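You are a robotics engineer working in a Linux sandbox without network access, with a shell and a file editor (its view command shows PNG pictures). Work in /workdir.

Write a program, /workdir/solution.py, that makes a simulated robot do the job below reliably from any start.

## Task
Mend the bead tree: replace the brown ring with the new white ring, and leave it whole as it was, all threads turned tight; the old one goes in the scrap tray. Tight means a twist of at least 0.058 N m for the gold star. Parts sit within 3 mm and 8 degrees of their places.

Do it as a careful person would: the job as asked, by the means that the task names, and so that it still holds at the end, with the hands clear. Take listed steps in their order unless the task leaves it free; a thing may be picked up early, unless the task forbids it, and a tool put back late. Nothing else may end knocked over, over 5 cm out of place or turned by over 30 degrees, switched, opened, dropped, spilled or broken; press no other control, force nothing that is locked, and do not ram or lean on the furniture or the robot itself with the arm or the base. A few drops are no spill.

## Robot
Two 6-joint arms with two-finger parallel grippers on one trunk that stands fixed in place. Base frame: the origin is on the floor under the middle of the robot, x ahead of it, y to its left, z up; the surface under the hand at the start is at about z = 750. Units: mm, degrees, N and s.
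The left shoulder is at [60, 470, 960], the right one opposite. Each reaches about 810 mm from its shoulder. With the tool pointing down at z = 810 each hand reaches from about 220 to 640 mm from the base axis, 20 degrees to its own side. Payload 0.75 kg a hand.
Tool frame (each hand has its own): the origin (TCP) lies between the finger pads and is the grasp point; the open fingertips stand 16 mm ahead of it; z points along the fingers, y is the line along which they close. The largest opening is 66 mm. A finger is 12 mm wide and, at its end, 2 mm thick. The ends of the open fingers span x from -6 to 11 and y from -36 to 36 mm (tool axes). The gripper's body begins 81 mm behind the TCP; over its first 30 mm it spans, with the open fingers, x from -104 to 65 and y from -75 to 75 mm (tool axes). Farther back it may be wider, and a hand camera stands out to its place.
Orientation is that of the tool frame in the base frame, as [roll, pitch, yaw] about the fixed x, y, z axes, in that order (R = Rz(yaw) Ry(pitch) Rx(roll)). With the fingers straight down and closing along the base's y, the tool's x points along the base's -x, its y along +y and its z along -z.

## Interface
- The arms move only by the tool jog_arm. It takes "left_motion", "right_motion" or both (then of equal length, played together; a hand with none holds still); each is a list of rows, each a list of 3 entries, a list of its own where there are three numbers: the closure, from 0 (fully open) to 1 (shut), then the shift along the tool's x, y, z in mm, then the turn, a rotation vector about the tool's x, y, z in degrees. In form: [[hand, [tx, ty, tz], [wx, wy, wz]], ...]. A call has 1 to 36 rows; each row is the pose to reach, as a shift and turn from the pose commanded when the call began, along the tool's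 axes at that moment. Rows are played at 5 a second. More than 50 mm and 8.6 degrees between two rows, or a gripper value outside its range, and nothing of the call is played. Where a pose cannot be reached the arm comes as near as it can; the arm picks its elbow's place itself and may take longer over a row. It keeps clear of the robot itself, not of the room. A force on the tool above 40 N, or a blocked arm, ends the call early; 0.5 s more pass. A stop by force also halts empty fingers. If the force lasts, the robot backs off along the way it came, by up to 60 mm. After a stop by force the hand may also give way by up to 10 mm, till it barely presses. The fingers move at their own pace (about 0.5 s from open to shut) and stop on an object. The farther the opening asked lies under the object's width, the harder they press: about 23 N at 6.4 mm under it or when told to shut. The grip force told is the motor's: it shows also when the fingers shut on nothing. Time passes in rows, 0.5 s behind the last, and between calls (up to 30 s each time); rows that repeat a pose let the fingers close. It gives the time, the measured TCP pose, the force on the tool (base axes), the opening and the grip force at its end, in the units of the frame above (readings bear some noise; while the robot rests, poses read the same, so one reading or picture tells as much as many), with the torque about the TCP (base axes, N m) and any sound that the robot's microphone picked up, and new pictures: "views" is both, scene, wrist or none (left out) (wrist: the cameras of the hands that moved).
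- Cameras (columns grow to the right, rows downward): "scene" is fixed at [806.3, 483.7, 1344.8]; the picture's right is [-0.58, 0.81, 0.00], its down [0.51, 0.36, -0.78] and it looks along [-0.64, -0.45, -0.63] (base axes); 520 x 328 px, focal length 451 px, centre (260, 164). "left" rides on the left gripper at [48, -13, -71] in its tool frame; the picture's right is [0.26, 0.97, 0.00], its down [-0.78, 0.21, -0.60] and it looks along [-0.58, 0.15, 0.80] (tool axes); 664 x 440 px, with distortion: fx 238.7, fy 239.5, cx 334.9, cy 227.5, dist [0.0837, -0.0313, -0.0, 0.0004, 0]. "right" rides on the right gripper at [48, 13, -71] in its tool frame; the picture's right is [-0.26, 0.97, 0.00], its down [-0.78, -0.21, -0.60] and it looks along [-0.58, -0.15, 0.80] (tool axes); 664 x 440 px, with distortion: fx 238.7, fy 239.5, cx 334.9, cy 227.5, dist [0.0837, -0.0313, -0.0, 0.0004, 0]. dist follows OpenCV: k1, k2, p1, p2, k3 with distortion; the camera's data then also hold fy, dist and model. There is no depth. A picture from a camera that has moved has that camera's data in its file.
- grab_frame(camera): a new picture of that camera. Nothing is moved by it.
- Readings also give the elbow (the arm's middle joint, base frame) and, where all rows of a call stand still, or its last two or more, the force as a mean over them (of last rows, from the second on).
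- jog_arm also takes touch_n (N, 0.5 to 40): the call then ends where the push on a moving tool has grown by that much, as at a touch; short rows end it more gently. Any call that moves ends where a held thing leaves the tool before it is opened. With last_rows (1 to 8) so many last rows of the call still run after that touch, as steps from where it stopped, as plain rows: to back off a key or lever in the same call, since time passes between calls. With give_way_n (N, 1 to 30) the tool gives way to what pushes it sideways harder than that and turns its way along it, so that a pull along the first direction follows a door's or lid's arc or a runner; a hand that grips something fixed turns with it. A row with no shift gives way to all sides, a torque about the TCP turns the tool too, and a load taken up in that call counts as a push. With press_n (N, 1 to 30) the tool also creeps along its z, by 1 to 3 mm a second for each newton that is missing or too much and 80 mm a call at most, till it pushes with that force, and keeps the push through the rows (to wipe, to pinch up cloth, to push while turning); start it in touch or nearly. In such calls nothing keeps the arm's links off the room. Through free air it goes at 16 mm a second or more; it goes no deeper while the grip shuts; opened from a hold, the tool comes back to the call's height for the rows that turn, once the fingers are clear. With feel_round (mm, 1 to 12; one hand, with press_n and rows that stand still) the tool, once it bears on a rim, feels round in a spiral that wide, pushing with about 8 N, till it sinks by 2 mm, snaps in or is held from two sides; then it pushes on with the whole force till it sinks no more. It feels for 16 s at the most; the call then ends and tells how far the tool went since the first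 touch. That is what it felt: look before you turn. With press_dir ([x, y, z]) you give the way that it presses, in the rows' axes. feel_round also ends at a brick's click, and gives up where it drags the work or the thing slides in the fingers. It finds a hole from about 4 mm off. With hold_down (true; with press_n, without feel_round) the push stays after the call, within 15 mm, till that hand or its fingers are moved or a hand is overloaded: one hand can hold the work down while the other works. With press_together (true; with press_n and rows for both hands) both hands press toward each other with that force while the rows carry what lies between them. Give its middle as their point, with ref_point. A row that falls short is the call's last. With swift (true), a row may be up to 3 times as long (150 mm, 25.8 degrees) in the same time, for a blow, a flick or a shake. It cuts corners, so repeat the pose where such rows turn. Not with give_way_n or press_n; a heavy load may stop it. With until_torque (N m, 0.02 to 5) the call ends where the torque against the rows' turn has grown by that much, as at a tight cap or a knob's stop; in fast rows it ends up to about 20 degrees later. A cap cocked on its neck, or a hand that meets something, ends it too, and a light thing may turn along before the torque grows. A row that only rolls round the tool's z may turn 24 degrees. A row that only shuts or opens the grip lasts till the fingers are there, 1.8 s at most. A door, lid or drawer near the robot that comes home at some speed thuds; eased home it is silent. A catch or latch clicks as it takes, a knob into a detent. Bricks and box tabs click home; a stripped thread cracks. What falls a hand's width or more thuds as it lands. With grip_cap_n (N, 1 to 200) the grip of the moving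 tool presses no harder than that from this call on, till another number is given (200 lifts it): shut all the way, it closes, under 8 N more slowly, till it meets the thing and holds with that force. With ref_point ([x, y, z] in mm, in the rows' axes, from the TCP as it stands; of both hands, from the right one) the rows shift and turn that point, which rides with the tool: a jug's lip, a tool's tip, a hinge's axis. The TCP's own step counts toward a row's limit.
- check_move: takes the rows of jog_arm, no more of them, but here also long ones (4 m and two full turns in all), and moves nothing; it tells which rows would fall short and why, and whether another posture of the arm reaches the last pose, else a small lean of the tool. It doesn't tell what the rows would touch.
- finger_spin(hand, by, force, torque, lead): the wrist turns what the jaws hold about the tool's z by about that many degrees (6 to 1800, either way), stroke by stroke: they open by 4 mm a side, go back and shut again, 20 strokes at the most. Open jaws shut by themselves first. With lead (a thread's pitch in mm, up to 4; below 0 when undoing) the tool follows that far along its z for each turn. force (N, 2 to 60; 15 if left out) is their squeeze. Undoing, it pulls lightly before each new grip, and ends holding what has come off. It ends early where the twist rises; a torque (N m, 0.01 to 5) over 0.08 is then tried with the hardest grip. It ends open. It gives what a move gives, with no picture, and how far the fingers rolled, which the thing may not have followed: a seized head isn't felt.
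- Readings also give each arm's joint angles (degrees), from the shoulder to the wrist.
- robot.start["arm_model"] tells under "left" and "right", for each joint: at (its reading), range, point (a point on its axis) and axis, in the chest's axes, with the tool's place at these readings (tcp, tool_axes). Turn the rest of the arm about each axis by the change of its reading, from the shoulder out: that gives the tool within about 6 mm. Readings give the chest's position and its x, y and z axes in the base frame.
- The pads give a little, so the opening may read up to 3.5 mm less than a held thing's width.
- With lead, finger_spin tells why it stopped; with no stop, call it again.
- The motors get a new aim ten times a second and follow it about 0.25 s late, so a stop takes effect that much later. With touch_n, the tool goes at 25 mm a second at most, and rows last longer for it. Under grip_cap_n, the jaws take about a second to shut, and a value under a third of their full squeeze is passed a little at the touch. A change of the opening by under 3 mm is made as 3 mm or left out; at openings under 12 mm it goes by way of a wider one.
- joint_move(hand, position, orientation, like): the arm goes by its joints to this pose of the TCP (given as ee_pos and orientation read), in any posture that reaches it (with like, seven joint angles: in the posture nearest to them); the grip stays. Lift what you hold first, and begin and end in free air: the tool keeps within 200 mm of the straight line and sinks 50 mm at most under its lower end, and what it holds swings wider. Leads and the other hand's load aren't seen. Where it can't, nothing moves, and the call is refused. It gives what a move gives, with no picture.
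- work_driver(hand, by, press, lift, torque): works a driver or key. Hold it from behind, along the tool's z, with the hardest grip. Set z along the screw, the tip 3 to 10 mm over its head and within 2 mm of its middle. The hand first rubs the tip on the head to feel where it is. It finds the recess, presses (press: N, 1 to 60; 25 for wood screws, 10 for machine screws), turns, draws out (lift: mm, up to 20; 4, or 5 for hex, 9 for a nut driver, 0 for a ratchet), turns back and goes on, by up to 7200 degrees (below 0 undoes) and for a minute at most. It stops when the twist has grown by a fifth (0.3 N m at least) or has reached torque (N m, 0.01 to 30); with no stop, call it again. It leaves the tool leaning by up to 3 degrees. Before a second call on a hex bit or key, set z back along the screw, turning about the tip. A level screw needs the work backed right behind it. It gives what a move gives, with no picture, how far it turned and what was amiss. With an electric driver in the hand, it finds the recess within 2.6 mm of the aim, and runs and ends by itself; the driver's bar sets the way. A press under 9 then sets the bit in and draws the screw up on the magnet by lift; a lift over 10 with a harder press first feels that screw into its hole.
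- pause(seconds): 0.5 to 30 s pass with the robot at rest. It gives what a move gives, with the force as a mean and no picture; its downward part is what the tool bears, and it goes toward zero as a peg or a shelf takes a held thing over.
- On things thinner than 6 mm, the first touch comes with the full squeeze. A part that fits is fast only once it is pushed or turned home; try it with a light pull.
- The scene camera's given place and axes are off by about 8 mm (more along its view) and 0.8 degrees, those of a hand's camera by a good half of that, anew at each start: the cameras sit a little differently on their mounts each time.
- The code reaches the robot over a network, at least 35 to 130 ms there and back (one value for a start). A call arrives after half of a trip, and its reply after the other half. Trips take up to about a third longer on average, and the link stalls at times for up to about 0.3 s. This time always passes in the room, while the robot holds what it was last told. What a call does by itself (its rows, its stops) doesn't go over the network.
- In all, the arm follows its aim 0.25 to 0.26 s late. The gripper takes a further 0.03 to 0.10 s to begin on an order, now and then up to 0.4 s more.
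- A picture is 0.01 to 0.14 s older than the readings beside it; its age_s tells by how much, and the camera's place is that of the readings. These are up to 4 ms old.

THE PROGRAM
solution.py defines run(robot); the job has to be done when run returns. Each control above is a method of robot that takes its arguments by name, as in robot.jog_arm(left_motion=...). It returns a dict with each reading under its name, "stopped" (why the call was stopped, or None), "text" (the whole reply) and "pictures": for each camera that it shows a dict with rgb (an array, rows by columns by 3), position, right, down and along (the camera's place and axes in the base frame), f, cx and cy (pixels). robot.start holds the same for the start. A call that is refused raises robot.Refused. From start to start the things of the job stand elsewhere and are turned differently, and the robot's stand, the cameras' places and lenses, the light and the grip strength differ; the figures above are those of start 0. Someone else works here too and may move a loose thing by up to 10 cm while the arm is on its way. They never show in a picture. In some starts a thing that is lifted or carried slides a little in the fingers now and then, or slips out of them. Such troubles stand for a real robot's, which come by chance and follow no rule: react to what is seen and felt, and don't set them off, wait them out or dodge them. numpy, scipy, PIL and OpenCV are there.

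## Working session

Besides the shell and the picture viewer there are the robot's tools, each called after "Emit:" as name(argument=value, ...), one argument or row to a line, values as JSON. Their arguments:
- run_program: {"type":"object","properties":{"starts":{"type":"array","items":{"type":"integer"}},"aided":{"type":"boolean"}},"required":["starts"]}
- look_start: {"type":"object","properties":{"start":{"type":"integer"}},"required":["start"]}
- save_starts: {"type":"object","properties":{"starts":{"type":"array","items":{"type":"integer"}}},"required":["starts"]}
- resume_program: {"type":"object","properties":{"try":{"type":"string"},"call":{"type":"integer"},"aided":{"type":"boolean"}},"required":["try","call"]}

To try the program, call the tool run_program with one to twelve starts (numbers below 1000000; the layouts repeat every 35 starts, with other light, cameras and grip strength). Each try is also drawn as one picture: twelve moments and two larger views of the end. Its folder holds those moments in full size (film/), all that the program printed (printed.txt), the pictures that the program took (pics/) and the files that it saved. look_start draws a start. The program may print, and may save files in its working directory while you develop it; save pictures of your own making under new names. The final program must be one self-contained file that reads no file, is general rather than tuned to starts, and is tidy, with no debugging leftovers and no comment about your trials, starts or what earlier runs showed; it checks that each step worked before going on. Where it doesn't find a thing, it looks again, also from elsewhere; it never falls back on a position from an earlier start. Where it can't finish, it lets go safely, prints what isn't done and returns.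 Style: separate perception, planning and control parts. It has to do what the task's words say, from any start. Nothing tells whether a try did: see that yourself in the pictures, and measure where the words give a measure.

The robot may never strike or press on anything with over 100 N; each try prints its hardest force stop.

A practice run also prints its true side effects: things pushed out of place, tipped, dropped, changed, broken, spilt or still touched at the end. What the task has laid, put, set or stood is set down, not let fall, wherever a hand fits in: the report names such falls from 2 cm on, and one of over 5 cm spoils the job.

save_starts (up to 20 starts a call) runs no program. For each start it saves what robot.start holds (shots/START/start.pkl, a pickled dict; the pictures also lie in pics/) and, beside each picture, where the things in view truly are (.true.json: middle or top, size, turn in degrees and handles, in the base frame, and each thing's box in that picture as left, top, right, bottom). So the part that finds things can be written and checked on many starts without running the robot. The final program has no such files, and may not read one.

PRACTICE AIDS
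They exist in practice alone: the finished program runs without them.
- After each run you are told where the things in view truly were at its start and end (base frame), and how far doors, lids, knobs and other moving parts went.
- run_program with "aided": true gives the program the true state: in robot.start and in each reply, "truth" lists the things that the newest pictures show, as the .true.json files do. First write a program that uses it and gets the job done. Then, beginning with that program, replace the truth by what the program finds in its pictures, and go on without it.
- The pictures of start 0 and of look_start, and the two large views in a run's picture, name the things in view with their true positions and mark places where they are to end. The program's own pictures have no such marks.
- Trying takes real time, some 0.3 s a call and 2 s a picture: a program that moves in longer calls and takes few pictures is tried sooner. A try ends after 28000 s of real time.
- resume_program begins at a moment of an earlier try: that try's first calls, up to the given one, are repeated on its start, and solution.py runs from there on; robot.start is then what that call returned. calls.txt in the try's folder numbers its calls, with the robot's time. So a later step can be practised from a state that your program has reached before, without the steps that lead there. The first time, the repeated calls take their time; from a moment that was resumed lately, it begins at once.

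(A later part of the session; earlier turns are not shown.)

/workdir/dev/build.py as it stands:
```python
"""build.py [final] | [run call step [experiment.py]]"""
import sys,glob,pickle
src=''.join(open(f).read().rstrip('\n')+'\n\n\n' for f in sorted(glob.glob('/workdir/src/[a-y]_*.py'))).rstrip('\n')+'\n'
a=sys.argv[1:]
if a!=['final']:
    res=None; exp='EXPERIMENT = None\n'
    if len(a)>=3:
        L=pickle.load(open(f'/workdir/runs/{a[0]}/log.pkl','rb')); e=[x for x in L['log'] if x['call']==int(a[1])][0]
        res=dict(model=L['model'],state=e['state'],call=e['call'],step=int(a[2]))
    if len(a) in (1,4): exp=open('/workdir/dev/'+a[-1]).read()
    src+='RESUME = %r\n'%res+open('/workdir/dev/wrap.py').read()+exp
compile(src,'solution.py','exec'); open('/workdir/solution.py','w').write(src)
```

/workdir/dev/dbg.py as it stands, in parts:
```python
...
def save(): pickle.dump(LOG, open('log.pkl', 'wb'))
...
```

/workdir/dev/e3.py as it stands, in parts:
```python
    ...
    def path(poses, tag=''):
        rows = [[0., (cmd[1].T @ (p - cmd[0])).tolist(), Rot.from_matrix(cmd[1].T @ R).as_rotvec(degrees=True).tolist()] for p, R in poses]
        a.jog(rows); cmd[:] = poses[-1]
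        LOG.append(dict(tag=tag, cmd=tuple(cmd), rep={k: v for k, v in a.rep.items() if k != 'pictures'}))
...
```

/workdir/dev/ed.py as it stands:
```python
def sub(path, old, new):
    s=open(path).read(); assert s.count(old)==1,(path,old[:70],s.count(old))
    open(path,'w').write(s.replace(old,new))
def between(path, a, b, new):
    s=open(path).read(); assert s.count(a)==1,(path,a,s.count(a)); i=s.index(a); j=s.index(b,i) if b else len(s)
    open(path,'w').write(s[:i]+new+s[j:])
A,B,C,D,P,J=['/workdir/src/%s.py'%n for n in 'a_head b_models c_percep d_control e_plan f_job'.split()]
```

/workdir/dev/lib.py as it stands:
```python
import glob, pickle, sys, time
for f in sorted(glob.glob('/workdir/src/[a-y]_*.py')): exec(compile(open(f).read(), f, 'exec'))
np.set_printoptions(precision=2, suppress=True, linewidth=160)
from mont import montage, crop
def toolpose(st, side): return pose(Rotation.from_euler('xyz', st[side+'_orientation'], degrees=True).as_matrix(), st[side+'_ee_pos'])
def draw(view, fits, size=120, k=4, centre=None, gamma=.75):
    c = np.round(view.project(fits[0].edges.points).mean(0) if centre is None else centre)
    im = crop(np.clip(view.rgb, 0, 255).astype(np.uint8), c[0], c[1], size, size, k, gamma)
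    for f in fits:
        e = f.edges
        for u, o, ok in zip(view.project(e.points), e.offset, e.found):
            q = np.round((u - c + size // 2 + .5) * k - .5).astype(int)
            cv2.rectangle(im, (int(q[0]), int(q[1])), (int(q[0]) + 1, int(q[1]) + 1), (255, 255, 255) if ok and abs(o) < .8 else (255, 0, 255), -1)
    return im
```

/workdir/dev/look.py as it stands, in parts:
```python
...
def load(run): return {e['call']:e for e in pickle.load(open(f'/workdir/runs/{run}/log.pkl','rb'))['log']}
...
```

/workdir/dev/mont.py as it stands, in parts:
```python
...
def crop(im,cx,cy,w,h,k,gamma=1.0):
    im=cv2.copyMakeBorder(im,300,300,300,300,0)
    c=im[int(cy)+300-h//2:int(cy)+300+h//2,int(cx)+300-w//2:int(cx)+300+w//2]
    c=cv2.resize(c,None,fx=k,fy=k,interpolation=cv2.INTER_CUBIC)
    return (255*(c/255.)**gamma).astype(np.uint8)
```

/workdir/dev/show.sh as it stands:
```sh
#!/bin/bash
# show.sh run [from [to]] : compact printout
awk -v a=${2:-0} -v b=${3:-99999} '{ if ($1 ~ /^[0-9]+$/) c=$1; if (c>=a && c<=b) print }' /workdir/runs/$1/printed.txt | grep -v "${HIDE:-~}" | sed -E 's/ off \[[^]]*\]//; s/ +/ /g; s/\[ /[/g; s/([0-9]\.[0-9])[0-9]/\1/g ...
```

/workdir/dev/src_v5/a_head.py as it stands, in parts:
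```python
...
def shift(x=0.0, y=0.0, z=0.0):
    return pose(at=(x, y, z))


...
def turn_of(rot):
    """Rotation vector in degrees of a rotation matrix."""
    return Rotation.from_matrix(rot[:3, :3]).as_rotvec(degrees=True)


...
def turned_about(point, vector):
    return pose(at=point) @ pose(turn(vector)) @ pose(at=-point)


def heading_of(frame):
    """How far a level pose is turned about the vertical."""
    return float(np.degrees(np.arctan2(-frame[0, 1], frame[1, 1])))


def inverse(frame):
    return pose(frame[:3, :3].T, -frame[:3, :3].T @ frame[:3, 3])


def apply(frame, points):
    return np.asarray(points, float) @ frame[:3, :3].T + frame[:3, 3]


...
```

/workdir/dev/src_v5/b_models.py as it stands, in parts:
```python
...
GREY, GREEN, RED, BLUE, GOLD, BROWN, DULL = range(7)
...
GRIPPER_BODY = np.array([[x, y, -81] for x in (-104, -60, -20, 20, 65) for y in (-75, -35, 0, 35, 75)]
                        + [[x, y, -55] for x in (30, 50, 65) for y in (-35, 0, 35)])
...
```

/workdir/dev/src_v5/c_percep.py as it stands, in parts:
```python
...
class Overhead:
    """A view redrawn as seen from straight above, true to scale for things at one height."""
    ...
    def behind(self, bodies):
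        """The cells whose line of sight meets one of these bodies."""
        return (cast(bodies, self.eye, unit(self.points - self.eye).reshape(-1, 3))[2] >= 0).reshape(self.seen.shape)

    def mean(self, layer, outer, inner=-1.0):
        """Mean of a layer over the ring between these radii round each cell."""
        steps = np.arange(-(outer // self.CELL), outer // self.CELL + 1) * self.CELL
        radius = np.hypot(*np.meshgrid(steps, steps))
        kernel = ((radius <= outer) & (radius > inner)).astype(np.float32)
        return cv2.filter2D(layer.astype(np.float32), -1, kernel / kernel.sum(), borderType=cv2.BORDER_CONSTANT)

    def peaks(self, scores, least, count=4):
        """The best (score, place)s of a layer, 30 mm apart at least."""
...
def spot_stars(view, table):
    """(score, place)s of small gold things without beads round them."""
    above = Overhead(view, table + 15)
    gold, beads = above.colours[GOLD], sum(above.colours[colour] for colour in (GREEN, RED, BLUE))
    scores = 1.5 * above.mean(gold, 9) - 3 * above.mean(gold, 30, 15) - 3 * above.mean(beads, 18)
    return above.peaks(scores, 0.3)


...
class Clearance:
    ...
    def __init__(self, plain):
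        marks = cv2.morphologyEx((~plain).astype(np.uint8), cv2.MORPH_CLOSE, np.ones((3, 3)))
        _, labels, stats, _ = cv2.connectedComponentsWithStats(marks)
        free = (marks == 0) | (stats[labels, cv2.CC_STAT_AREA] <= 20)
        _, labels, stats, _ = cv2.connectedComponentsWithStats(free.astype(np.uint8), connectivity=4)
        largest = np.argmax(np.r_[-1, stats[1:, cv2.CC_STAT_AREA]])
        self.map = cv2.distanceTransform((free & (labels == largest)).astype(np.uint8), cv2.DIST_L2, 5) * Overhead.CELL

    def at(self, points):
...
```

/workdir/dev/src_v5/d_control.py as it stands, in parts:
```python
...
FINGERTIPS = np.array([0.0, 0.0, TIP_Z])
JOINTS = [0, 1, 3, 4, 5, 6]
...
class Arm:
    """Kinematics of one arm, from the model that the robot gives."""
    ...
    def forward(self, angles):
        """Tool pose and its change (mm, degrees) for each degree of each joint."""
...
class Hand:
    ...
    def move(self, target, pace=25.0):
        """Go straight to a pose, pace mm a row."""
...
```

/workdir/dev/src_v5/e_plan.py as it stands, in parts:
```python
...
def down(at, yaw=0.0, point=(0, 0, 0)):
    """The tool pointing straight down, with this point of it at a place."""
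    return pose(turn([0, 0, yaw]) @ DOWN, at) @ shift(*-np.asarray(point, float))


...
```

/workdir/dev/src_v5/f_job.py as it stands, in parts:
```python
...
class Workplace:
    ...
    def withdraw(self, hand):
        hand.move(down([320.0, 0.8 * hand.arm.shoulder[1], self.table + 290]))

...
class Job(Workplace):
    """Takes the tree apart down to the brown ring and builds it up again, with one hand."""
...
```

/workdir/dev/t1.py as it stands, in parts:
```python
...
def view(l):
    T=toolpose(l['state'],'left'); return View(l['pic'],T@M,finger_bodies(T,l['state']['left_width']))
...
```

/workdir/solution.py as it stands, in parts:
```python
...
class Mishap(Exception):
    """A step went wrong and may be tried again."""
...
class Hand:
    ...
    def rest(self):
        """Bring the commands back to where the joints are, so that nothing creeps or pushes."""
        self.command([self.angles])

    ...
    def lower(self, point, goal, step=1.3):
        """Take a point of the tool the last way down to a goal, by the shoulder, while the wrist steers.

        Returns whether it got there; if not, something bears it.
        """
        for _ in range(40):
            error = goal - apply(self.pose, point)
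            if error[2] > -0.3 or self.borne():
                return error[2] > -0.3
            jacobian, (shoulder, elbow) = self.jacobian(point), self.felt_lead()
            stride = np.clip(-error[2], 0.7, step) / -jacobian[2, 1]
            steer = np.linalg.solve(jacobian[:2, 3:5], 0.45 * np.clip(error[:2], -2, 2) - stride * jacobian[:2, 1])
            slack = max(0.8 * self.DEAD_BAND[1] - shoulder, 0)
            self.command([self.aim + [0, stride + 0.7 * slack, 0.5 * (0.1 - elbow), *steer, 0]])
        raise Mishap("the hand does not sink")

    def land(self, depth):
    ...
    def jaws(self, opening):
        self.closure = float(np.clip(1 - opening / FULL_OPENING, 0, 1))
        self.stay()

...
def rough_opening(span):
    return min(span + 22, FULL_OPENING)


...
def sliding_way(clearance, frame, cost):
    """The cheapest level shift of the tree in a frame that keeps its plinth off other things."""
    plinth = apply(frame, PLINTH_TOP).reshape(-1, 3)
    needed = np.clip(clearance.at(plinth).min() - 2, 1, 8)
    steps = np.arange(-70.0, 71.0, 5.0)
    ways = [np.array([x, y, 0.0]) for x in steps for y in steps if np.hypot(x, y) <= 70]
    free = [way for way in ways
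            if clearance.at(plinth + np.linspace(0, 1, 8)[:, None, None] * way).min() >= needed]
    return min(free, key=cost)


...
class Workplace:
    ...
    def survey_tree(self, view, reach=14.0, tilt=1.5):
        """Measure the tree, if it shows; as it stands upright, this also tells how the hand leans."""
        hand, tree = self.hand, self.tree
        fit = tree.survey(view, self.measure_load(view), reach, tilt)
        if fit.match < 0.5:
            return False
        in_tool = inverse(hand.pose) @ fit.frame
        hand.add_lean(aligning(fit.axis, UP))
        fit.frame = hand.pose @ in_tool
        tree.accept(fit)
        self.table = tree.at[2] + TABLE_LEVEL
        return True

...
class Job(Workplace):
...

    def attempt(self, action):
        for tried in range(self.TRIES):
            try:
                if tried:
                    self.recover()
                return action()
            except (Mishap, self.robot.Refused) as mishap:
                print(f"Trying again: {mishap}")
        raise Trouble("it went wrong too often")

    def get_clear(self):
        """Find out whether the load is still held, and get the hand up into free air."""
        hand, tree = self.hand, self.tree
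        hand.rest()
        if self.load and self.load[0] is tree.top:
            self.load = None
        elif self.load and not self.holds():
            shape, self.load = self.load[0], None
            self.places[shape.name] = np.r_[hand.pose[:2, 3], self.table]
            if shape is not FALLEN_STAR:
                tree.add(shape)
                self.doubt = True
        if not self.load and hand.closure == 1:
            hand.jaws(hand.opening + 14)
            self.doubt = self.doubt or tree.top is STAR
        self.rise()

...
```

View /workdir/pics/m.png

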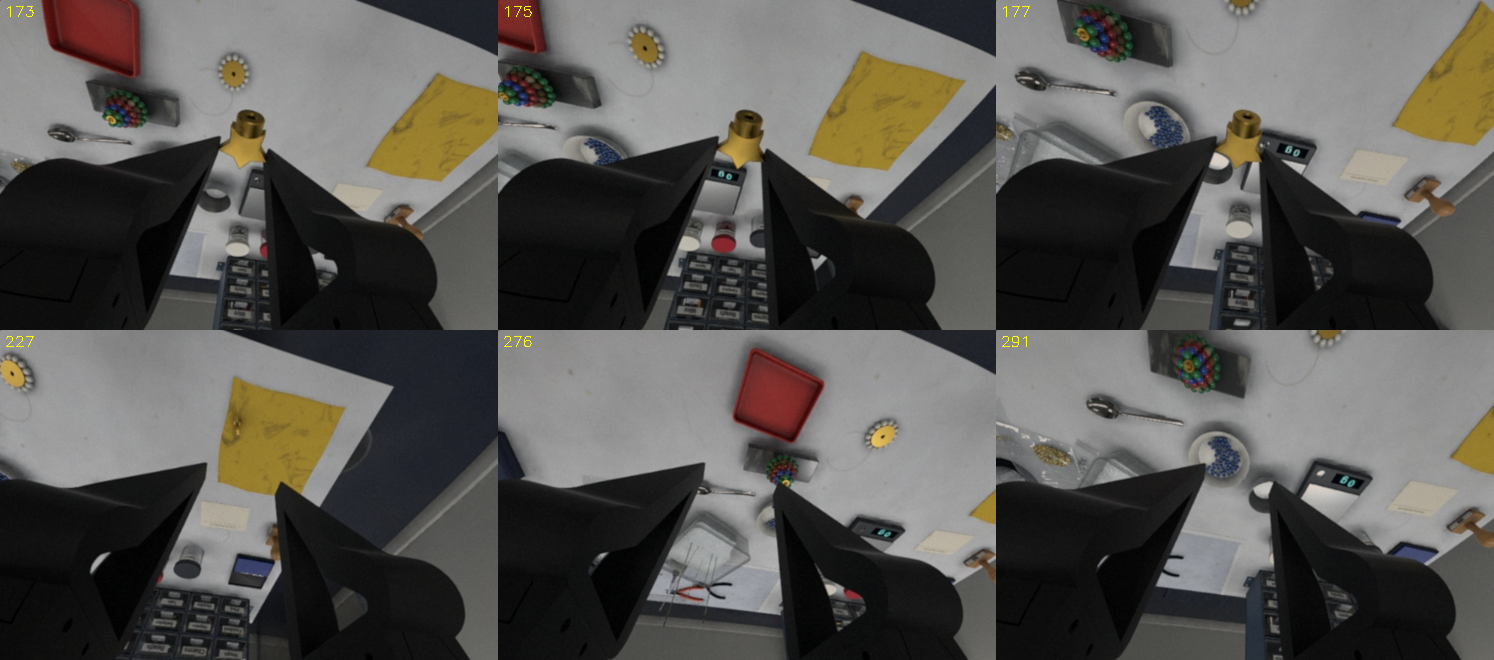

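```bash
cd /workdir && cat > /tmp/e7.py <<'E'
exec(open('/workdir/dev/ed.py').read())
sub(C,'''    """(score, place)s of small gold things without beads round them."""
    above = Overhead(view, table + 15)
    gold, beads = above.colours[GOLD], sum(above.colours[colour] for colour in (GREEN, RED, BLUE))
    scores = 1.5 * above.mean(gold, 9) - 3 * above.mean(gold, 30, 15) - 3 * above.mean(beads, 18)
    return above.peaks(scores, 0.3)
''','''    """(score, place)s of small gold things that are in full view and have no beads round them."""
    above = Overhead(view, table + 15)
    gold, beads = above.colours[GOLD], sum(above.colours[colour] for colour in (GREEN, RED, BLUE))
    hidden = ~above.seen | above.behind(view.fingers)
    scores = 1.5 * above.mean(gold, 9) - 3 * above.mean(gold, 30, 15) - 3 * above.mean(beads + hidden, 18)
    return above.peaks(scores, 0.3)
''')
sub(C,'''        self.map = cv2.distanceTransform((free & (labels == largest)).astype(np.uint8), cv2.DIST_L2, 5) * Overhead.CELL
''','''        bare = np.pad((free & (labels == largest))[1:-1, 1:-1], 1)
        self.map = cv2.distanceTransform(bare.astype(np.uint8), cv2.DIST_L2, 5) * Overhead.CELL
''')
E
python3 /tmp/e7.py; W=170 dev/show.sh 040_start19 339 490 | head -n 40;  W=170 dev/show.sh 040_start15 270 345 | head -n 40; W=170 dev/show.sh 040_start15 1245 1400 | head -n 50
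```

```text
 339 575 DROP blue ring [-28.4 29.5]
Trying again: dropped
 339 575 recover
 342 579 check_top
 345 584 set_aside:blue ring
 348 590 spot [324. 304. 743.8]
 348 590 find_loose:blue ring
 350 594 FOUND square [225.6 199.6 748.3] blue ri [230, 205, 754] y-95 t0 | plinth [339, 121, 793] y-90 t0
 350 594 take_from_table:blue ring
 360 609 NOTE [('left hand out of reach, approached as far as the arm can', "row 2 (row 2: the arm would meet the robot's body; short by 3.0 mm and 0.0 degre")]
 361 610 NOTE [('left hand out of reach, approached as far as the arm can', "row 2 (row 2: the arm would meet the robot's body; short by 3.0 mm and 0.0 degre")]
 362 611 NOTE [('left hand out of reach, approached as far as the arm can', "row 1 (row 1: the arm would meet the robot's body; short by 3.0 mm and 0.0 degre")]
 363 612 NOTE [('left hand out of reach, approached as far as the arm can', "row 1 (row 1: the arm would meet the robot's body; short by 3.0 mm and 0.0 degre")]
 364 613 NOTE [('left hand out of reach, approached as far as the arm can', "row 1 (row 1: the arm would meet the robot's body; short by 4.0 mm and 0.0 degre")]
 366 615 NOTE [('left hand out of reach, approached as far as the arm can', "row 1 (row 1: the arm would meet the robot's body; short by 3.0 mm and 0.0 degre")]
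 367 615 NOTE [('left hand out of reach, approached as far as the arm can', "row 1 (row 1: the arm would meet the robot's body; short by 3.0 mm and 0.0 degre")]
 368 616 NOTE [('left hand out of reach, approached as far as the arm can', "row 1 (row 1: the arm would meet the robot's body; short by 3.0 mm and 0.0 degre")]
 370 618 NOTE [('left hand out of reach, approached as far as the arm can', "row 1 (row 1: the arm would meet the robot's body; short by 4.0 mm and 0.0 degre")]
 372 620 NOTE [('left hand out of reach, approached as far as the arm can', "row 3 (row 3: the arm would meet the robot's body; short by 3.0 mm and 0.0 degre")]
 373 621 NOTE [('left hand out of reach, approached as far as the arm can', "row 1 (row 1: the arm would meet the robot's body; short by 3.0 mm and 0.0 degre")]
 375 623 NOTE [('left hand out of reach, approached as far as the arm can', "row 1 (row 1: the arm would meet the robot's body; short by 3.0 mm and 0.0 degre")]
 376 624 NOTE [('left hand out of reach, approached as far as the arm can', "row 1 (row 1: the arm would meet the robot's body; short by 3.0 mm and 0.0 degre")]
 377 624 NOTE [('left hand out of reach, approached as far as the arm can', "row 1 (row 1: the arm would meet the robot's body; short by 3.0 mm and 0.0 degre")]
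 378 625 NOTE [('left hand out of reach, approached as far as the arm can', "row 1 (row 1: the arm would meet the robot's body; short by 3.0 mm and 0.0 degre")]
 379 626 NOTE [('left hand out of reach, approached as far as the arm can', "row 1 (row 1: the arm would meet the robot's body; short by 3.0 mm and 0.0 degre")]
 380 627 NOTE [('left hand out of reach, approached as far as the arm can', "row 1 (row 1: the arm would meet the robot's body; short by 3.0 mm and 0.0 degre")]
 381 628 NOTE [('left hand out of reach, approached as far as the arm can', "row 2 (row 2: the arm would meet the robot's body; short by 3.0 mm and 0.0 degre")]
 383 630 NOTE [('left hand out of reach, approached as far as the arm can', "row 1 (row 1: the arm would meet the robot's body; short by 3.0 mm and 0.0 degre")]
 384 630 NOTE [('left hand out of reach, approached as far as the arm can', "row 1 (row 1: the arm would meet the robot's body; short by 4.0 mm and 0.0 degre")]
 385 631 NOTE [('left hand out of reach, approached as far as the arm can', "row 1 (row 1: the arm would meet the robot's body; short by 4.0 mm and 0.0 degre")]
 387 633 NOTE [('left hand out of reach, approached as far as the arm can', "row 1 (row 1: the arm would meet the robot's body; short by 3.0 mm and 0.0 degre")]
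 391 637 NOTE [('left hand out of reach, approached as far as the arm can', "row 1 (row 1: the arm would meet the robot's body; short by 3.0 mm and 0.0 degre")]
 393 639 NOTE [('left hand out of reach, approached as far as the arm can', "row 3 (row 3: the arm would meet the robot's body; short by 3.0 mm and 0.0 degre")]
 394 640 NOTE [('left hand out of reach, approached as far as the arm can', "row 1 (row 1: the arm would meet the robot's body; short by 3.0 mm and 0.0 degre")]
 395 641 NOTE [('left hand out of reach, approached as far as the arm can', "row 1 (row 1: the arm would meet the robot's body; short by 3.0 mm and 0.0 degre")]
 396 642 NOTE [('left hand out of reach, approached as far as the arm can', "row 1 (row 1: the arm would meet the robot's body; short by 3.0 mm and 0.0 degre")]
 398 644 NOTE [('left hand out of reach, approached as far as the arm can', "row 1 (row 1: the arm would meet the robot's body; short by 4.0 mm and 0.0 degre")]
 399 644 NOTE [('left hand out of reach, approached as far as the arm can', "row 1 (row 1: the arm would meet the robot's body; short by 3.0 mm and 0.0 degre")]
Trying again: the hand does not sink
 399 645 recover
 272 458 lowered False felt [1.0 0.2 ]
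 273 459 grip 27.0 [3.7 0. 14.4] star [441, 191, 756] y99 t97
 275 462 stand_up
 287 489 lay
 295 499 lowered False felt [1.3 0.4]
 295 499 release [342.1 276.4 752.0] table 752.3 star [337, 269, 757] y168 t99
 314 529 lowered False felt [1.0 0.2]
 315 530 grip 26.5 [-3.8 0. 14.5] star [340, 269, 756] y161 t98
 319 537 STOP stopped in row 8 (left hand): the held thing left the tool; the commanded pose is now the measured one q [24. -2. 0. 128. 0. 42. 103.] F [1.0, -1.0, 0.5]
 319 537 NOTE [('heard', 'thud')]
Trying again: stopped in row 8 (left hand): the held thing left the tool; the commanded pose is now the measured one
 319 540 recover
 321 542 set_aside:star
 323 547 spot [380. 200. 752.2]
 323 547 find_loose:star
 325 551 FOUND square [282.4 297.5 756.4] star [295, 301, 755] y52 t99 | plinth [439, 54, 793] y-90 t0
 325 551 take_from_table:star
 337 576 lowered False felt [1.0 0.3]
 338 578 grip 27.2 [3.5 0. 14.8] star [297, 303, 756] y49 t98
 340 581 stand_up
1245 2084 stand_up
1257 2112 lay
1264 2121 lowered False felt [1.2 0.6 ]
1264 2121 release [335.0 277.2 749.9] table 752.0 star [332, 276, 758] y-26 t101
1280 2147 lowered False felt [1.0 0.0]
1281 2148 grip 24.8 [-4.4 0. 14.8] star [332, 281, 756] y-37 t97
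1282 2148 STOP stopped in row 5 (left hand): the held thing left the tool; the commanded pose is now the measured one q [8. 30. 0. 123. 57. 53. 30.] F [0.8, 0.1, 0.0]
Trying again: stopped in row 5 (left hand): the held thing left the tool; the commanded pose is now the measured one
1282 2150 recover
1285 2156 crown
1288 2162 find_loose:star
1291 2169 FOUND square [324.9 277.3 756.2] star [330, 280, 755] y-4 t99 | plinth [434, 53, 793] y-89 t0
1291 2169 take_from_table:star
1303 2196 lowered False felt [1.0 -0.0]
1304 2197 grip 27.0 [2.4 0. 15.4] star [331, 279, 756] y-6 t98
1306 2200 stand_up
1318 2228 lay
1326 2239 lowered False felt [1.0 0.4 ]
1326 2239 release [337.3 281.2 751.0] table 752.6 star [329, 274, 757] y-28 t101
1345 2268 lowered False felt [1.0 0.2]
1346 2270 grip 26.7 [-3.3 0. 14.3] star [331, 274, 756] y-33 t97
1370 2305 lowered False felt [1.1 0.0]
1370 2305 release [391.2 395.9 753.5] table 752.6 star [414, 375, 767] y-31 t12
1373 2310 find_loose:star
1376 2318 FOUND square [409.6 369.4 752.5] star [412, 377, 766] y-31 t0
1376 2318 take_from_table:star
1388 2341 lowered True felt [0.4 0.1]
1389 2343 grip 5.5 [-0.3 0. 33.4] star [413, 377, 767] y-32 t2
1391 2346 thread_on
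1392 2346 STOP stopped in row 5 (left hand): the held thing left the tool; the commanded pose is now the measured one q [10. 14. 0. 118. 10. 45. -27.] F [-2.3, -1.0, 0.2]
Trying again: stopped in row 5 (left hand): the held thing left the tool; the commanded pose is now the measured one
1392 2348 recover
1396 2354 check_top
1398 2360 crown
```

```bash
cd /workdir && python3 - <<'E'
import sys; sys.path.insert(0,'/workdir/dev')
from look import *
D=pickle.load(open('runs/040_start19/log.pkl','rb'))
start=dict(D['model']); arm=Arm(start,'left')
for m in D['moves']:
    if m['call'] in (356,358,359,360,365,380,398,420,440,470,500,505,510,515):
        T=arm.forward(np.array(m['q'])[JOINTS])[0]; B=apply(T,GRIPPER_BODY); k=B[:,0].argmin()
        print(m['call'],m['tag'][-30:],np.round(m['pos']),'yaw %.0f'%heading_of(T),'axis',T[:3,2].round(2),'minx',B[k].round(0),GRIPPER_BODY[k],np.round(m['q']))
E
W=150 dev/show.sh 040_start19 399 520 | grep -v NOTE | head -n 40
```

```text
356 ring/take_from_table:blue ring [230. 202. 783.] yaw 0 axis [ 0.06  0.   -1.  ] minx [161. 276. 861.] [ 65  75 -81] [ 59.  17.   0. 129.  -5.  33.  64.]
358 ring/take_from_table:blue ring [231. 200. 769.] yaw -0 axis [ 0.06 -0.   -1.  ] minx [162. 125. 847.] [ 65 -75 -81] [ 59.  19.   0. 129.  -5.  30.  64.]
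359 ring/take_from_table:blue ring [232. 201. 767.] yaw -0 axis [ 0.06  0.   -1.  ] minx [162. 126. 844.] [ 65 -75 -81] [ 59.  20.   0. 129.  -6.  30.  64.]
360 ake_from_table:blue ring/lower [232. 201. 767.] yaw -0 axis [ 0.06  0.   -1.  ] minx [162. 126. 844.] [ 65 -75 -81] [ 59.  20.   0. 129.  -6.  30.  64.]
365 ake_from_table:blue ring/lower [232. 201. 767.] yaw -0 axis [ 0.06  0.   -1.  ] minx [162. 126. 844.] [ 65 -75 -81] [ 59.  20.   0. 129.  -6.  30.  64.]
380 ake_from_table:blue ring/lower [232. 200. 767.] yaw -0 axis [ 0.06  0.   -1.  ] minx [163. 125. 844.] [ 65 -75 -81] [ 59.  20.   0. 129.  -6.  30.  64.]
398 ake_from_table:blue ring/lower [232. 200. 767.] yaw 0 axis [ 0.06  0.   -1.  ] minx [163. 275. 844.] [ 65  75 -81] [ 59.  20.   0. 129.  -6.  30.  64.]
420 ring/take_from_table:blue ring [227. 201. 786.] yaw -90 axis [ 0.05  0.02 -1.  ] minx [148.  96. 861.] [-104  -75  -81] [ 60.  16.   0. 128.  -5.  34. -26.]
440 ake_from_table:blue ring/lower [227. 202. 786.] yaw -90 axis [ 0.05  0.02 -1.  ] minx [148.  96. 861.] [-104  -75  -81] [ 60.  16.   0. 129.  -5.  35. -26.]
470 recover [222. 201. 800.] yaw -88 axis [ 0.02  0.01 -1.  ] minx [142. 262. 880.] [ 65 -75 -81] [ 60.  14.   0. 128.  -2.  38. -26.]
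500  ring/drag_out:blue ring/lower [232. 201. 765.] yaw -0 axis [ 0.02  0.   -1.  ] minx [165. 126. 845.] [ 65 -75 -81] [ 58.  20.   0. 128.  -2.  31.  60.]
505  ring/drag_out:blue ring/lower [232. 201. 765.] yaw -0 axis [ 0.02  0.   -1.  ] minx [165. 126. 845.] [ 65 -75 -81] [ 58.  20.   0. 128.  -2.  31.  60.]
510  ring/drag_out:blue ring/lower [232. 201. 765.] yaw -0 axis [ 0.02  0.   -1.  ] minx [165. 126. 844.] [ 65 -75 -81] [ 58.  20.   0. 128.  -2.  31.  60.]
515  ring/drag_out:blue ring/lower [232. 201. 765.] yaw -0 axis [ 0.02  0.   -1.  ] minx [165. 126. 844.] [ 65 -75 -81] [ 58.  20.   0. 128.  -2.  31.  60.]
Trying again: the hand does not sink
 399 645 recover
 401 649 set_aside:blue ring
 403 653 spot [320. 304. 743.8]
 403 653 find_loose:blue ring
 405 656 FOUND square [226.5 199.3 748.3] blue ri [230, 205, 754] y-95 t0 | plinth [339, 121, 793] y-90 t0
 405 656 take_from_table:blue ring
Trying again: the hand does not sink
 469 714 recover
 471 718 set_aside:blue ring
 473 723 spot [320. 304. 743.8]
 473 723 find_loose:blue ring
 475 726 FOUND square [226.7 199.3 748.3] blue ri [230, 205, 754] y-95 t0 | plinth [339, 121, 793] y-90 t0
 475 726 drag_out:blue ring
 477 729 spot [320. 304. 743.8]
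 483 742 plinth heading -90 shifted [0.1 0.2 -0.0]
 485 746 rough [228.8 200.3] tips [228.8 200.3 747.5] yaw -0 plinth [338.7 116.1 783.0] -90
```

```bash
cd /workdir && cat dev/exp.py; cut -c1-200 runs/038_start18/printed.txt | grep -v '^ *$' | head -n 40
```

```text
def EXPERIMENT(robot):
    job = Job(robot); hand = job.hand
    for h in job.hands: job.withdraw(h)
    hand.move(down([330, 100, 900]))
    first = True
    for yaw in (0, 90):
      for lean in (0, 15, 30):
        line = 'yaw %d lean %2d: ' % (yaw, lean)
        for ang in (-45, -20, 0, 25, 50):
            out = turn([0, 0, ang]) @ [1, 0, 0]; lo = None
            for r in range(300, 139, -20):
                at = r * out + 752 * UP
                t = shift(*at) @ pose(turn(lean * np.cross(UP, out))) @ shift(*-at) @ down(at, yaw, FINGERTIPS)
                if hand.spare_reach(t) < 15: continue
                rows = []
                for tt in (shift(z=100) @ t, t):
                    st = inverse(hand.reading) @ tt; rows.append([0, st[:3, 3].tolist(), turn_of(st).tolist()])
                rep = robot._r.check_move(left_motion=rows)
                bad = 'short' in rep['text']
                if first and bad: print(rep['text'][:500], list(rep)); first = False
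                if bad: break
                lo = r
            line += ' %d:%s' % (ang, lo)
        print(line)
left hand would fall short: row 2 (row 2: the arm would meet the robot's body; short by 78.0 mm and 0.0 degrees; no clear posture reaches the last pose from here) ['stopped', 'text', 'left hand would 
yaw 0 lean  0:  -45:None -20:220 0:220 25:240 50:None
yaw 0 lean 15:  -45:None -20:200 0:200 25:220 50:300
yaw 0 lean 30:  -45:None -20:None 0:200 25:220 50:300
yaw 90 lean  0:  -45:None -20:260 0:240 25:260 50:None
yaw 90 lean 15:  -45:None -20:None 0:220 25:260 50:None
yaw 90 lean 30:  -45:None -20:None 0:220 25:240 50:None
```

```bash
cd /workdir && cat > dev/exp.py <<'E'
def EXPERIMENT(robot):
    job = Job(robot); hand = job.hand
    for h in job.hands: job.withdraw(h)
    hand.move(down([330, 250, 900]))
    for yaw, lean in ((0, 0), (0, 12), (60, 0), (-60, 0), (-90, 0), (-90, 12)):
        line = 'yaw %d lean %2d: ' % (yaw, lean)
        for y in (100, 150, 200, 250, 300, 350, 400, 470):
            lo, hi = 180, 340
            while hi - lo > 5:
                x = (lo + hi) // 2
                at = np.array([x, y, 751.0])
                t = turned_about(at, [0, lean, 0]) @ down(at, yaw, FINGERTIPS)
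                rows = []
                for tt in (shift(z=100) @ t, t):
                    st = inverse(hand.reading) @ tt; rows.append([0, st[:3, 3].tolist(), turn_of(st).tolist()])
                rep = robot._r.check_move(left_motion=rows)
                if 'short' in rep['text']: lo = x; why = rep['text']
                else: hi = x
            line += ' %d:%s%s' % (y, hi, 'b' if 'body' in why else 'j')
        print(line)
E
python3 dev/build.py exp.py
```

```text
(no output)
```

Emit:
run_program(
  starts=[19],
  aided=true,
)

```text
start 19: the program ran to its end; ended at 19 s after 243 calls; force stops 0; side effects: none; picture: runs/041_start19/film.png
truly, at the start (base frame, mm): large green bead ring middle [340.0, 120.0, 788.0], turned -90.0 degrees; white ring middle [233.0, 151.0, 754.0], turned -165.0 degrees; red bead ring middle [340.0, 120.0, 806.0], turned -90.0 degrees; blue bead ring middle [340.0, 120.0, 815.0], turned -90.0 degrees; small green bead ring middle [340.0, 120.0, 824.0], turned -90.0 degrees; gold star middle [340.0, 120.0, 845.0], turned -90.0 degrees; brown ring middle [340.0, 120.0, 797.0], turned -90.0 degrees; scrap tray top [260.0, -30.0, 754.0], turned -90.0 degrees; scrap tray middle [260.0, -30.0, 760.0], turned -90.0 degrees; bead spoon middle [435.0, 30.0, 757.0], turned -85.0 degrees; big-eye needle middle [584.0, -17.0, 860.0], turned -120.0 degrees; black marble plinth middle [340.0, 120.0, 793.0], turned -90.0 degrees; pearl stringing needle middle [592.0, -11.0, 831.0], turned -120.0 degrees; tare key middle [444.0, 359.0, 768.0], slid to -0.0 (shut 0.0, open 2.0); zip bag with silver chain middle [547.0, -73.0, 752.0], turned -90.0 degrees; bead sorting dish middle [470.0, 170.0, 763.0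], turned -90.0 degrees
truly, at the end (base frame, mm): large green bead ring middle [340.0, 120.0, 788.0], turned -90.0 degrees; white ring middle [233.0, 151.0, 754.0], turned -165.0 degrees; red bead ring middle [340.0, 120.0, 806.0], turned -90.0 degrees; blue bead ring middle [340.0, 120.0, 815.0], turned -90.0 degrees; small green bead ring middle [340.0, 120.0, 824.0], turned -90.0 degrees; gold star middle [340.0, 120.0, 845.0], turned -90.0 degrees; brown ring middle [340.0, 120.0, 797.0], turned -90.0 degrees; scrap tray top [260.0, -30.0, 754.0], turned -90.0 degrees; black marble plinth middle [340.0, 120.0, 793.0], turned -90.0 degrees; tare key middle [444.0, 359.0, 768.0], slid to -0.0 (shut 0.0, open 2.0); bead sorting dish middle [470.0, 170.0, 763.0], turned -90.0 degrees; steel weighing cup middle [510.0, 275.0, 770.0], turned -90.0 degrees; gram scale middle [498.0, 400.0, 761.0], turned -90.0 degrees; navy gift box lid middle [460.0, -385.0, 777.0], turned -90.0 degrees; bead spoon middle [435.0, 30.0, 757.0], turned -85.0 degrees; navy gift box middle [460.0, -385.0, 765.0], turned -90.0 degrees
truly, parts that move: tare key slides from 0 (shut) to 2 (open) mm: -0 at the start, -0 to -0 on the way, -0 at the end
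0:205b 250:205b 300:205b 350:205b 400:205b 470:230b
yaw 0 lean 12:  100:190b 150:190b 200:190b 250:190b 300:190b 350:190b 400:190b 470:210b
yaw 60 lean  0:  100:240b 150:240b 200:240b 250:240b 300:240b 350:240b 400:240b 470:240b
yaw -60 lean  0:  100:240b 150:240b 200:240b 250:240b 300:240b 350:240b 400:240b 470:240b
yaw -90 lean  0:  100:235b 150:235b 200:235b 250:235b 300:235b 350:235b 400:235b 470:245b
yaw -90 lean 12:  100:220b 150:220b 200:220b 250:220b 300:220b 350:220b 400:220b 470:220b
```

```bash
cd /workdir && cut -c1-200 runs/041_start19/printed.txt | grep -v '^ *$' | head -n 40
```

```text
yaw 0 lean  0:  100:205b 150:205b 200:205b 250:205b 300:205b 350:205b 400:205b 470:230b
yaw 0 lean 12:  100:190b 150:190b 200:190b 250:190b 300:190b 350:190b 400:190b 470:210b
yaw 60 lean  0:  100:240b 150:240b 200:240b 250:240b 300:240b 350:240b 400:240b 470:240b
yaw -60 lean  0:  100:240b 150:240b 200:240b 250:240b 300:240b 350:240b 400:240b 470:240b
yaw -90 lean  0:  100:235b 150:235b 200:235b 250:235b 300:235b 350:235b 400:235b 470:245b
yaw -90 lean 12:  100:220b 150:220b 200:220b 250:220b 300:220b 350:220b 400:220b 470:220b
```

```bash
cd /workdir && cat > dev/exp.py <<'E'
def EXPERIMENT(robot):
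    job = Job(robot); hand = job.hand
    for h in job.hands: job.withdraw(h)
    hand.move(down([330, 250, 900]))
    for x in (215, 230, 245, 260, 290):
        line = 'x %d: ' % x
        for y in (50, 150, 200, 250, 300, 350, 400):
            lo, hi = 700, 764
            while hi - lo > 2:
                z = (lo + hi) // 2
                t = down([x, y, z], 0, FINGERTIPS)
                rows = []
                for tt in (shift(z=100) @ t, t):
                    st = inverse(hand.reading) @ tt; rows.append([0, st[:3, 3].tolist(), turn_of(st).tolist()])
                rep = robot._r.check_move(left_motion=rows)
                if 'short' in rep['text']: lo = z
                else: hi = z
            line += ' %d:%s' % (y, hi)
        print(line)
E
python3 dev/build.py exp.py
```

```text
(no output)
```

Emit:
run_program(
  starts=[19],
  aided=true,
)

```text
start 19: the program ran to its end; ended at 16 s after 178 calls; force stops 0; side effects: none; picture: runs/042_start19/film.png
truly, at the start (base frame, mm): large green bead ring middle [340.0, 120.0, 788.0], turned -90.0 degrees; white ring middle [233.0, 151.0, 754.0], turned -165.0 degrees; red bead ring middle [340.0, 120.0, 806.0], turned -90.0 degrees; blue bead ring middle [340.0, 120.0, 815.0], turned -90.0 degrees; small green bead ring middle [340.0, 120.0, 824.0], turned -90.0 degrees; gold star middle [340.0, 120.0, 845.0], turned -90.0 degrees; brown ring middle [340.0, 120.0, 797.0], turned -90.0 degrees; scrap tray top [260.0, -30.0, 754.0], turned -90.0 degrees; scrap tray middle [260.0, -30.0, 760.0], turned -90.0 degrees; bead spoon middle [435.0, 30.0, 757.0], turned -85.0 degrees; big-eye needle middle [584.0, -17.0, 860.0], turned -120.0 degrees; black marble plinth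 middle [340.0, 120.0, 793.0], turned -90.0 degrees; pearl stringing needle middle [592.0, -11.0, 831.0], turned -120.0 degrees; tare key middle [444.0, 359.0, 768.0], slid to -0.0 (shut 0.0, open 2.0); zip bag with silver chain middle [547.0, -73.0, 752.0], turned -90.0 degrees; bead sorting dish middle [470.0, 170.0, 763.0], turned -90.0 degrees
truly, at the end (base frame, mm): large green bead ring middle [340.0, 120.0, 788.0], turned -90.0 degrees; white ring middle [233.0, 151.0, 754.0], turned -165.0 degrees; red bead ring middle [340.0, 120.0, 806.0], turned -90.0 degrees; blue bead ring middle [340.0, 120.0, 815.0], turned -90.0 degrees; small green bead ring middle [340.0, 120.0, 824.0], turned -90.0 degrees; gold star middle [340.0, 120.0, 845.0], turned -90.0 degrees; brown ring middle [340.0, 120.0, 797.0], turned -90.0 degrees; scrap tray top [260.0, -30.0, 754.0], turned -90.0 degrees; black marble plinth middle [340.0, 120.0, 793.0], turned -90.0 degrees; tare key middle [444.0, 359.0, 768.0], slid to -0.0 (shut 0.0, open 2.0); bead sorting dish middle [470.0, 170.0, 763.0], turned -90.0 degrees; steel weighing cup middle [510.0, 275.0, 770.0], turned -90.0 degrees; gram scale middle [498.0, 400.0, 761.0], turned -90.0 degrees; navy gift box lid middle [460.0, -385.0, 777.0], turned -90.0 degrees; bead spoon middle [435.0, 30.0, 757.0], turned -85.0 degrees; navy gift box middle [460.0, -385.0, 765.0], turned -90.0 degrees
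truly, parts that move: tare key slides from 0 (shut) to 2 (open) mm: -0 at the start, -0 to -0 on the way, -0 at the end
x 215:  50:746 150:746 200:746 250:748 300:748 350:748 400:750
x 230:  50:742 150:744 200:744 250:744 300:744 350:744 400:744
x 245:  50:702 150:702 200:702 250:702 300:702 350:702 400:702
x 260:  50:702 150:702 200:702 250:702 300:702 350:702 400:702
x 290:  50:702 150:702 200:702 250:702 300:702 350:702 400:702
```

```bash
cd /workdir && cut -c1-200 runs/042_start19/printed.txt | grep -v '^ *$' | head -n 40
```

```text
x 215:  50:746 150:746 200:746 250:748 300:748 350:748 400:750
x 230:  50:742 150:744 200:744 250:744 300:744 350:744 400:744
x 245:  50:702 150:702 200:702 250:702 300:702 350:702 400:702
x 260:  50:702 150:702 200:702 250:702 300:702 350:702 400:702
x 290:  50:702 150:702 200:702 250:702 300:702 350:702 400:702
```

```bash
cd /workdir && W=150 dev/show.sh 040_start19 485 600 | grep -v NOTE | head -n 20; grep -h -c NOTE runs/039_start*/printed.txt; W=150 dev/show.sh 039_start19 270 320 | head -n 20; W=200 dev/show.sh 040_start19 650 800 | grep -v "NOTE" | head -n 40
```

```text
 485 746 rough [228.8 200.3] tips [228.8 200.3 747.5] yaw -0 plinth [338.7 116.1 783.0] -90
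 527 798 lowered True felt [0.3 0.1]
 543 822 lowered False felt [1.1 0.3]
 545 824 find_loose:blue ring
 548 832 FOUND square [320. 304.2 749.0] blue ri [317, 305, 754] y-96 t0 | plinth [339, 121, 793] y-90 t0
 548 832 take_from_table:blue ring
 562 852 lowered False felt [1.0 0.1]
 563 854 grip 31.8 [2.9 0. 14.8] blue ri [317, 303, 755] y-96 t0
 565 857 set_down
 568 861 lay
 573 868 lowered False felt [1.0 0.2 ]
 573 868 release [320.4 303.2 746.7] table 744.6 blue ri [320, 306, 755] y-105 t0
 577 874 set_aside:red ring
 580 880 spot [256. 276. 744.5]
 580 880 lift_off:red ring
 590 898 grip 40.2 [2.7 0. 15.4 ] red rin [339, 120, 806] y-90 t0
 592 902 track [337.3 116.9 783.3 ] rel [-0.3 0.5 6.4] held [2.6 0.3 15.4] [0.5 -0.2]
 596 909 DROP red ring [-17.7 -25.6]
Trying again: dropped
 596 909 recover
0
0
0
0
0
0
0
0
 273 465 lowered False felt [1.0 0.1]
 273 465 release [258.8 -35.8 746.6 ] table 744.7 brown r [261, -32, 759] y-90 t0
 277 471 put_on:white ring
 281 480 find_loose:white ring
 284 485 take_from_table:white ring
 309 519 lowered True felt [0.2 -0.0]
 310 520 grip 47.4 [3.2 0. 14.8] white r [234, 151, 755] y-166 t0
 312 523 thread_on
 315 530 track [337.4 118.8 782.0] rel [1.0 1.2 46.3] held [2.7 0.2 14.3] [-0.2 0.3]
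 317 533 track [337.5 118.8 782.7] rel [0.7 0.0 10.2] held [2.8 0.2 14.1] [-0.4 0.3]
 319 536 track [337.6 118.6 782.9] rel [-0.9 0.0 2.5] held [2.8 0.2 14.1] [-0.2 0.4]
 651 1006 track [336.5 118.5 782.7] rel [-0.2 0.5 9.0] held [1.8 0.2 13.7] [-0.2 0.1]
 655 1012 DROP brown ring [24.3 57.8]
Trying again: dropped
 655 1012 recover
 658 1016 check_top
 661 1021 scrap
 661 1021 find_tray
 664 1028 find_loose:brown ring
 666 1032 FOUND None [363.1 174.7 744.4] brown r [360, 178, 774] y-72 t0 | plinth [338, 123, 793] y-90 t0
 666 1032 find_loose:brown ring
 668 1035 FOUND None [362.5 174.5 744.4] brown r [360, 178, 774] y-72 t0 | plinth [338, 123, 793] y-90 t0
 668 1035 drag_out:brown ring
 670 1039 spot [308. 380. 744.4]
 676 1052 plinth heading -88 shifted [-1.5 2.4 -1. ]
 678 1055 rough [359.9 174.9] tips [359.9 174.9 747.5] yaw -150 plinth [336.0 117.6 783.0] -88
 696 1084 lowered True felt [0.6 -0.0]
 711 1102 lowered True felt [0.4 0.1]
 722 1115 lowered True felt [0.2 0.3]
Trying again: the fingers missed the brown ring
 724 1118 recover
 726 1122 scrap
 726 1122 find_tray
 728 1130 find_loose:brown ring
 730 1134 FOUND None [377.7 173.2 743.6] brown r [378, 177, 765] y-81 t30 | plinth [337, 123, 793] y-90 t0
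 730 1134 find_loose:brown ring
 732 1137 FOUND None [378.0 173.0 743.6] brown r [378, 177, 765] y-81 t30 | plinth [337, 123, 793] y-90 t0
 732 1137 drag_out:brown ring
 734 1142 spot [356. 376. 743.6]
 740 1154 plinth heading -90 shifted [-2.0 2.3 -0.5]
 742 1157 rough [377.9 174.6] tips [377.9 174.6 747.2] yaw -160 plinth [335.6 118.2 782.7] -90
 758 1184 lowered True felt [0.4 -0.0]
 774 1213 lowered False felt [1.0 0.4]
 776 1216 find_loose:brown ring
 779 1223 FOUND square [351.8 376.2 748.5] brown r [351, 377, 754] y82 t0 | plinth [337, 123, 793] y-90 t0
 779 1223 drag_out:brown ring
 781 1227 spot [256. 292. 744.0]
 787 1239 plinth heading -88 shifted [-1.9 2.0 -0.5]
 789 1244 rough [349.7 374.7] tips [349.7 374.7 747.0] yaw 40 plinth [336.6 117.9 782.5] -88
```

```bash
cd /workdir && python3 - <<'E'
from PIL import Image
a=Image.open('runs/040_start0/film.png'); w,h=a.size; a.crop((0,int(h*.6),w,h)).save('pics/m.png')
E
cat shots/0/pics/000_scene.true.json | python3 -c "
import json,sys
d=json.load(sys.stdin)
d=d if isinstance(d,list) else d.get('things',d)
for t in d:
    if any(k in str(t) for k in ('goal','white ring','plinth','star')): print(str(t)[:330])
"
```

```text
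{'name': 'white ring', 'centre': [407.0, 318.0, 754.0], 'size': [49.0, 49.0, 9.0], 'yaw': 30.0, 'tilt': 0, 'foot_top_z': [750.0, 759.0], 'box': [320, 278, 352, 306]}
{'name': 'gold star', 'centre': [490.0, 170.0, 845.0], 'size': [29.0, 14.0, 33.0], 'yaw': -90.0, 'tilt': 0, 'foot_top_z': [829.0, 862.0], 'box': [214, 234, 230, 254]}
{'name': 'black marble plinth', 'centre': [490.0, 170.0, 793.0], 'size': [130.0, 46.0, 86.0], 'yaw': -90.0, 'tilt': 0, 'foot_top_z': [750.0, 836.0], 'box': [185, 248, 268, 314]}
```

View /workdir/start0/pics/000_scene.png

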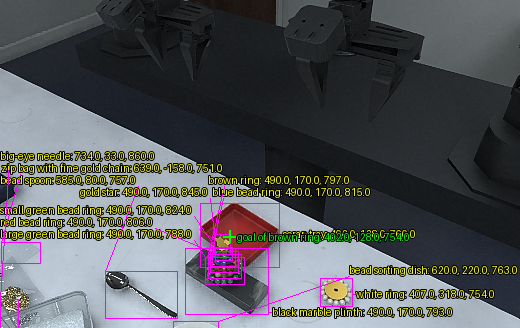

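```bash
cd /workdir && cat > /tmp/e8.py <<'E'
exec(open('/workdir/dev/ed.py').read())
sub(D,'''        Returns whether it got there; if not, something bears it.
''','''        Returns whether it got there; if not, something bears it or the arm goes no lower.
''')
sub(D,'''        raise Mishap("the hand does not sink")
''','''        return False
''')
sub(P,'''    return min(free, key=cost)
''','''    return min(free, key=cost, default=np.zeros(3))
''')
sub(J,'''        hand.rest()
        hand.jaws(rough_opening(shape.span))

''','''        hand.rest()
        hand.jaws(rough_opening(shape.span))
        self.grabs = 0

''')
sub(J,'''            except (Mishap, self.robot.Refused) as mishap:
''','''            except (Mishap, self.robot.Refused, ValueError, cv2.error) as mishap:
''')
sub(J,'''    def attempt(self, action):
''','''    def attempt(self, action):
        """Do a step; after a mishap, a refused move or a picture that cannot be worked out, do it anew."""
''')
E
python3 /tmp/e8.py && python3 dev/build.py final && python3 - <<'E'
import ast,re,collections
s=open('/workdir/solution.py').read(); t=ast.parse(s)
print(len(s.split('\n')),'lines; longest',max(map(len,s.split('\n'))), [i+1 for i,l in enumerate(s.split('\n')) if len(l)>120])
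words=collections.Counter(re.findall(r'[A-Za-z_]\w*',s))
for n in ast.walk(t):
    if isinstance(n,(ast.FunctionDef,ast.ClassDef)) and words[n.name]<2: print('unused',n.name)
    if isinstance(n,ast.Assign):
        for x in n.targets:
            for y in ast.walk(x):
                if isinstance(y,ast.Name) and words[y.id]<2: print('unused name',y.id,n.lineno)
                if isinstance(y,ast.Attribute) and words[y.attr]<2: print('unused attr',y.attr,n.lineno)
for f in ast.walk(t):
    if isinstance(f,ast.FunctionDef):
        st={y.id for y in ast.walk(f) if isinstance(y,ast.Name) and isinstance(y.ctx,ast.Store)}|{a.arg for a in f.args.args}
        ld={y.id for y in ast.walk(f) if isinstance(y,ast.Name) and isinstance(y.ctx,ast.Load)}
        u=st-ld-{'_','self'}
        if u: print('unused local',f.name,u)
E
```

```text
2113 lines; longest 121 [1445, 1982]
unused attr limits 914
```

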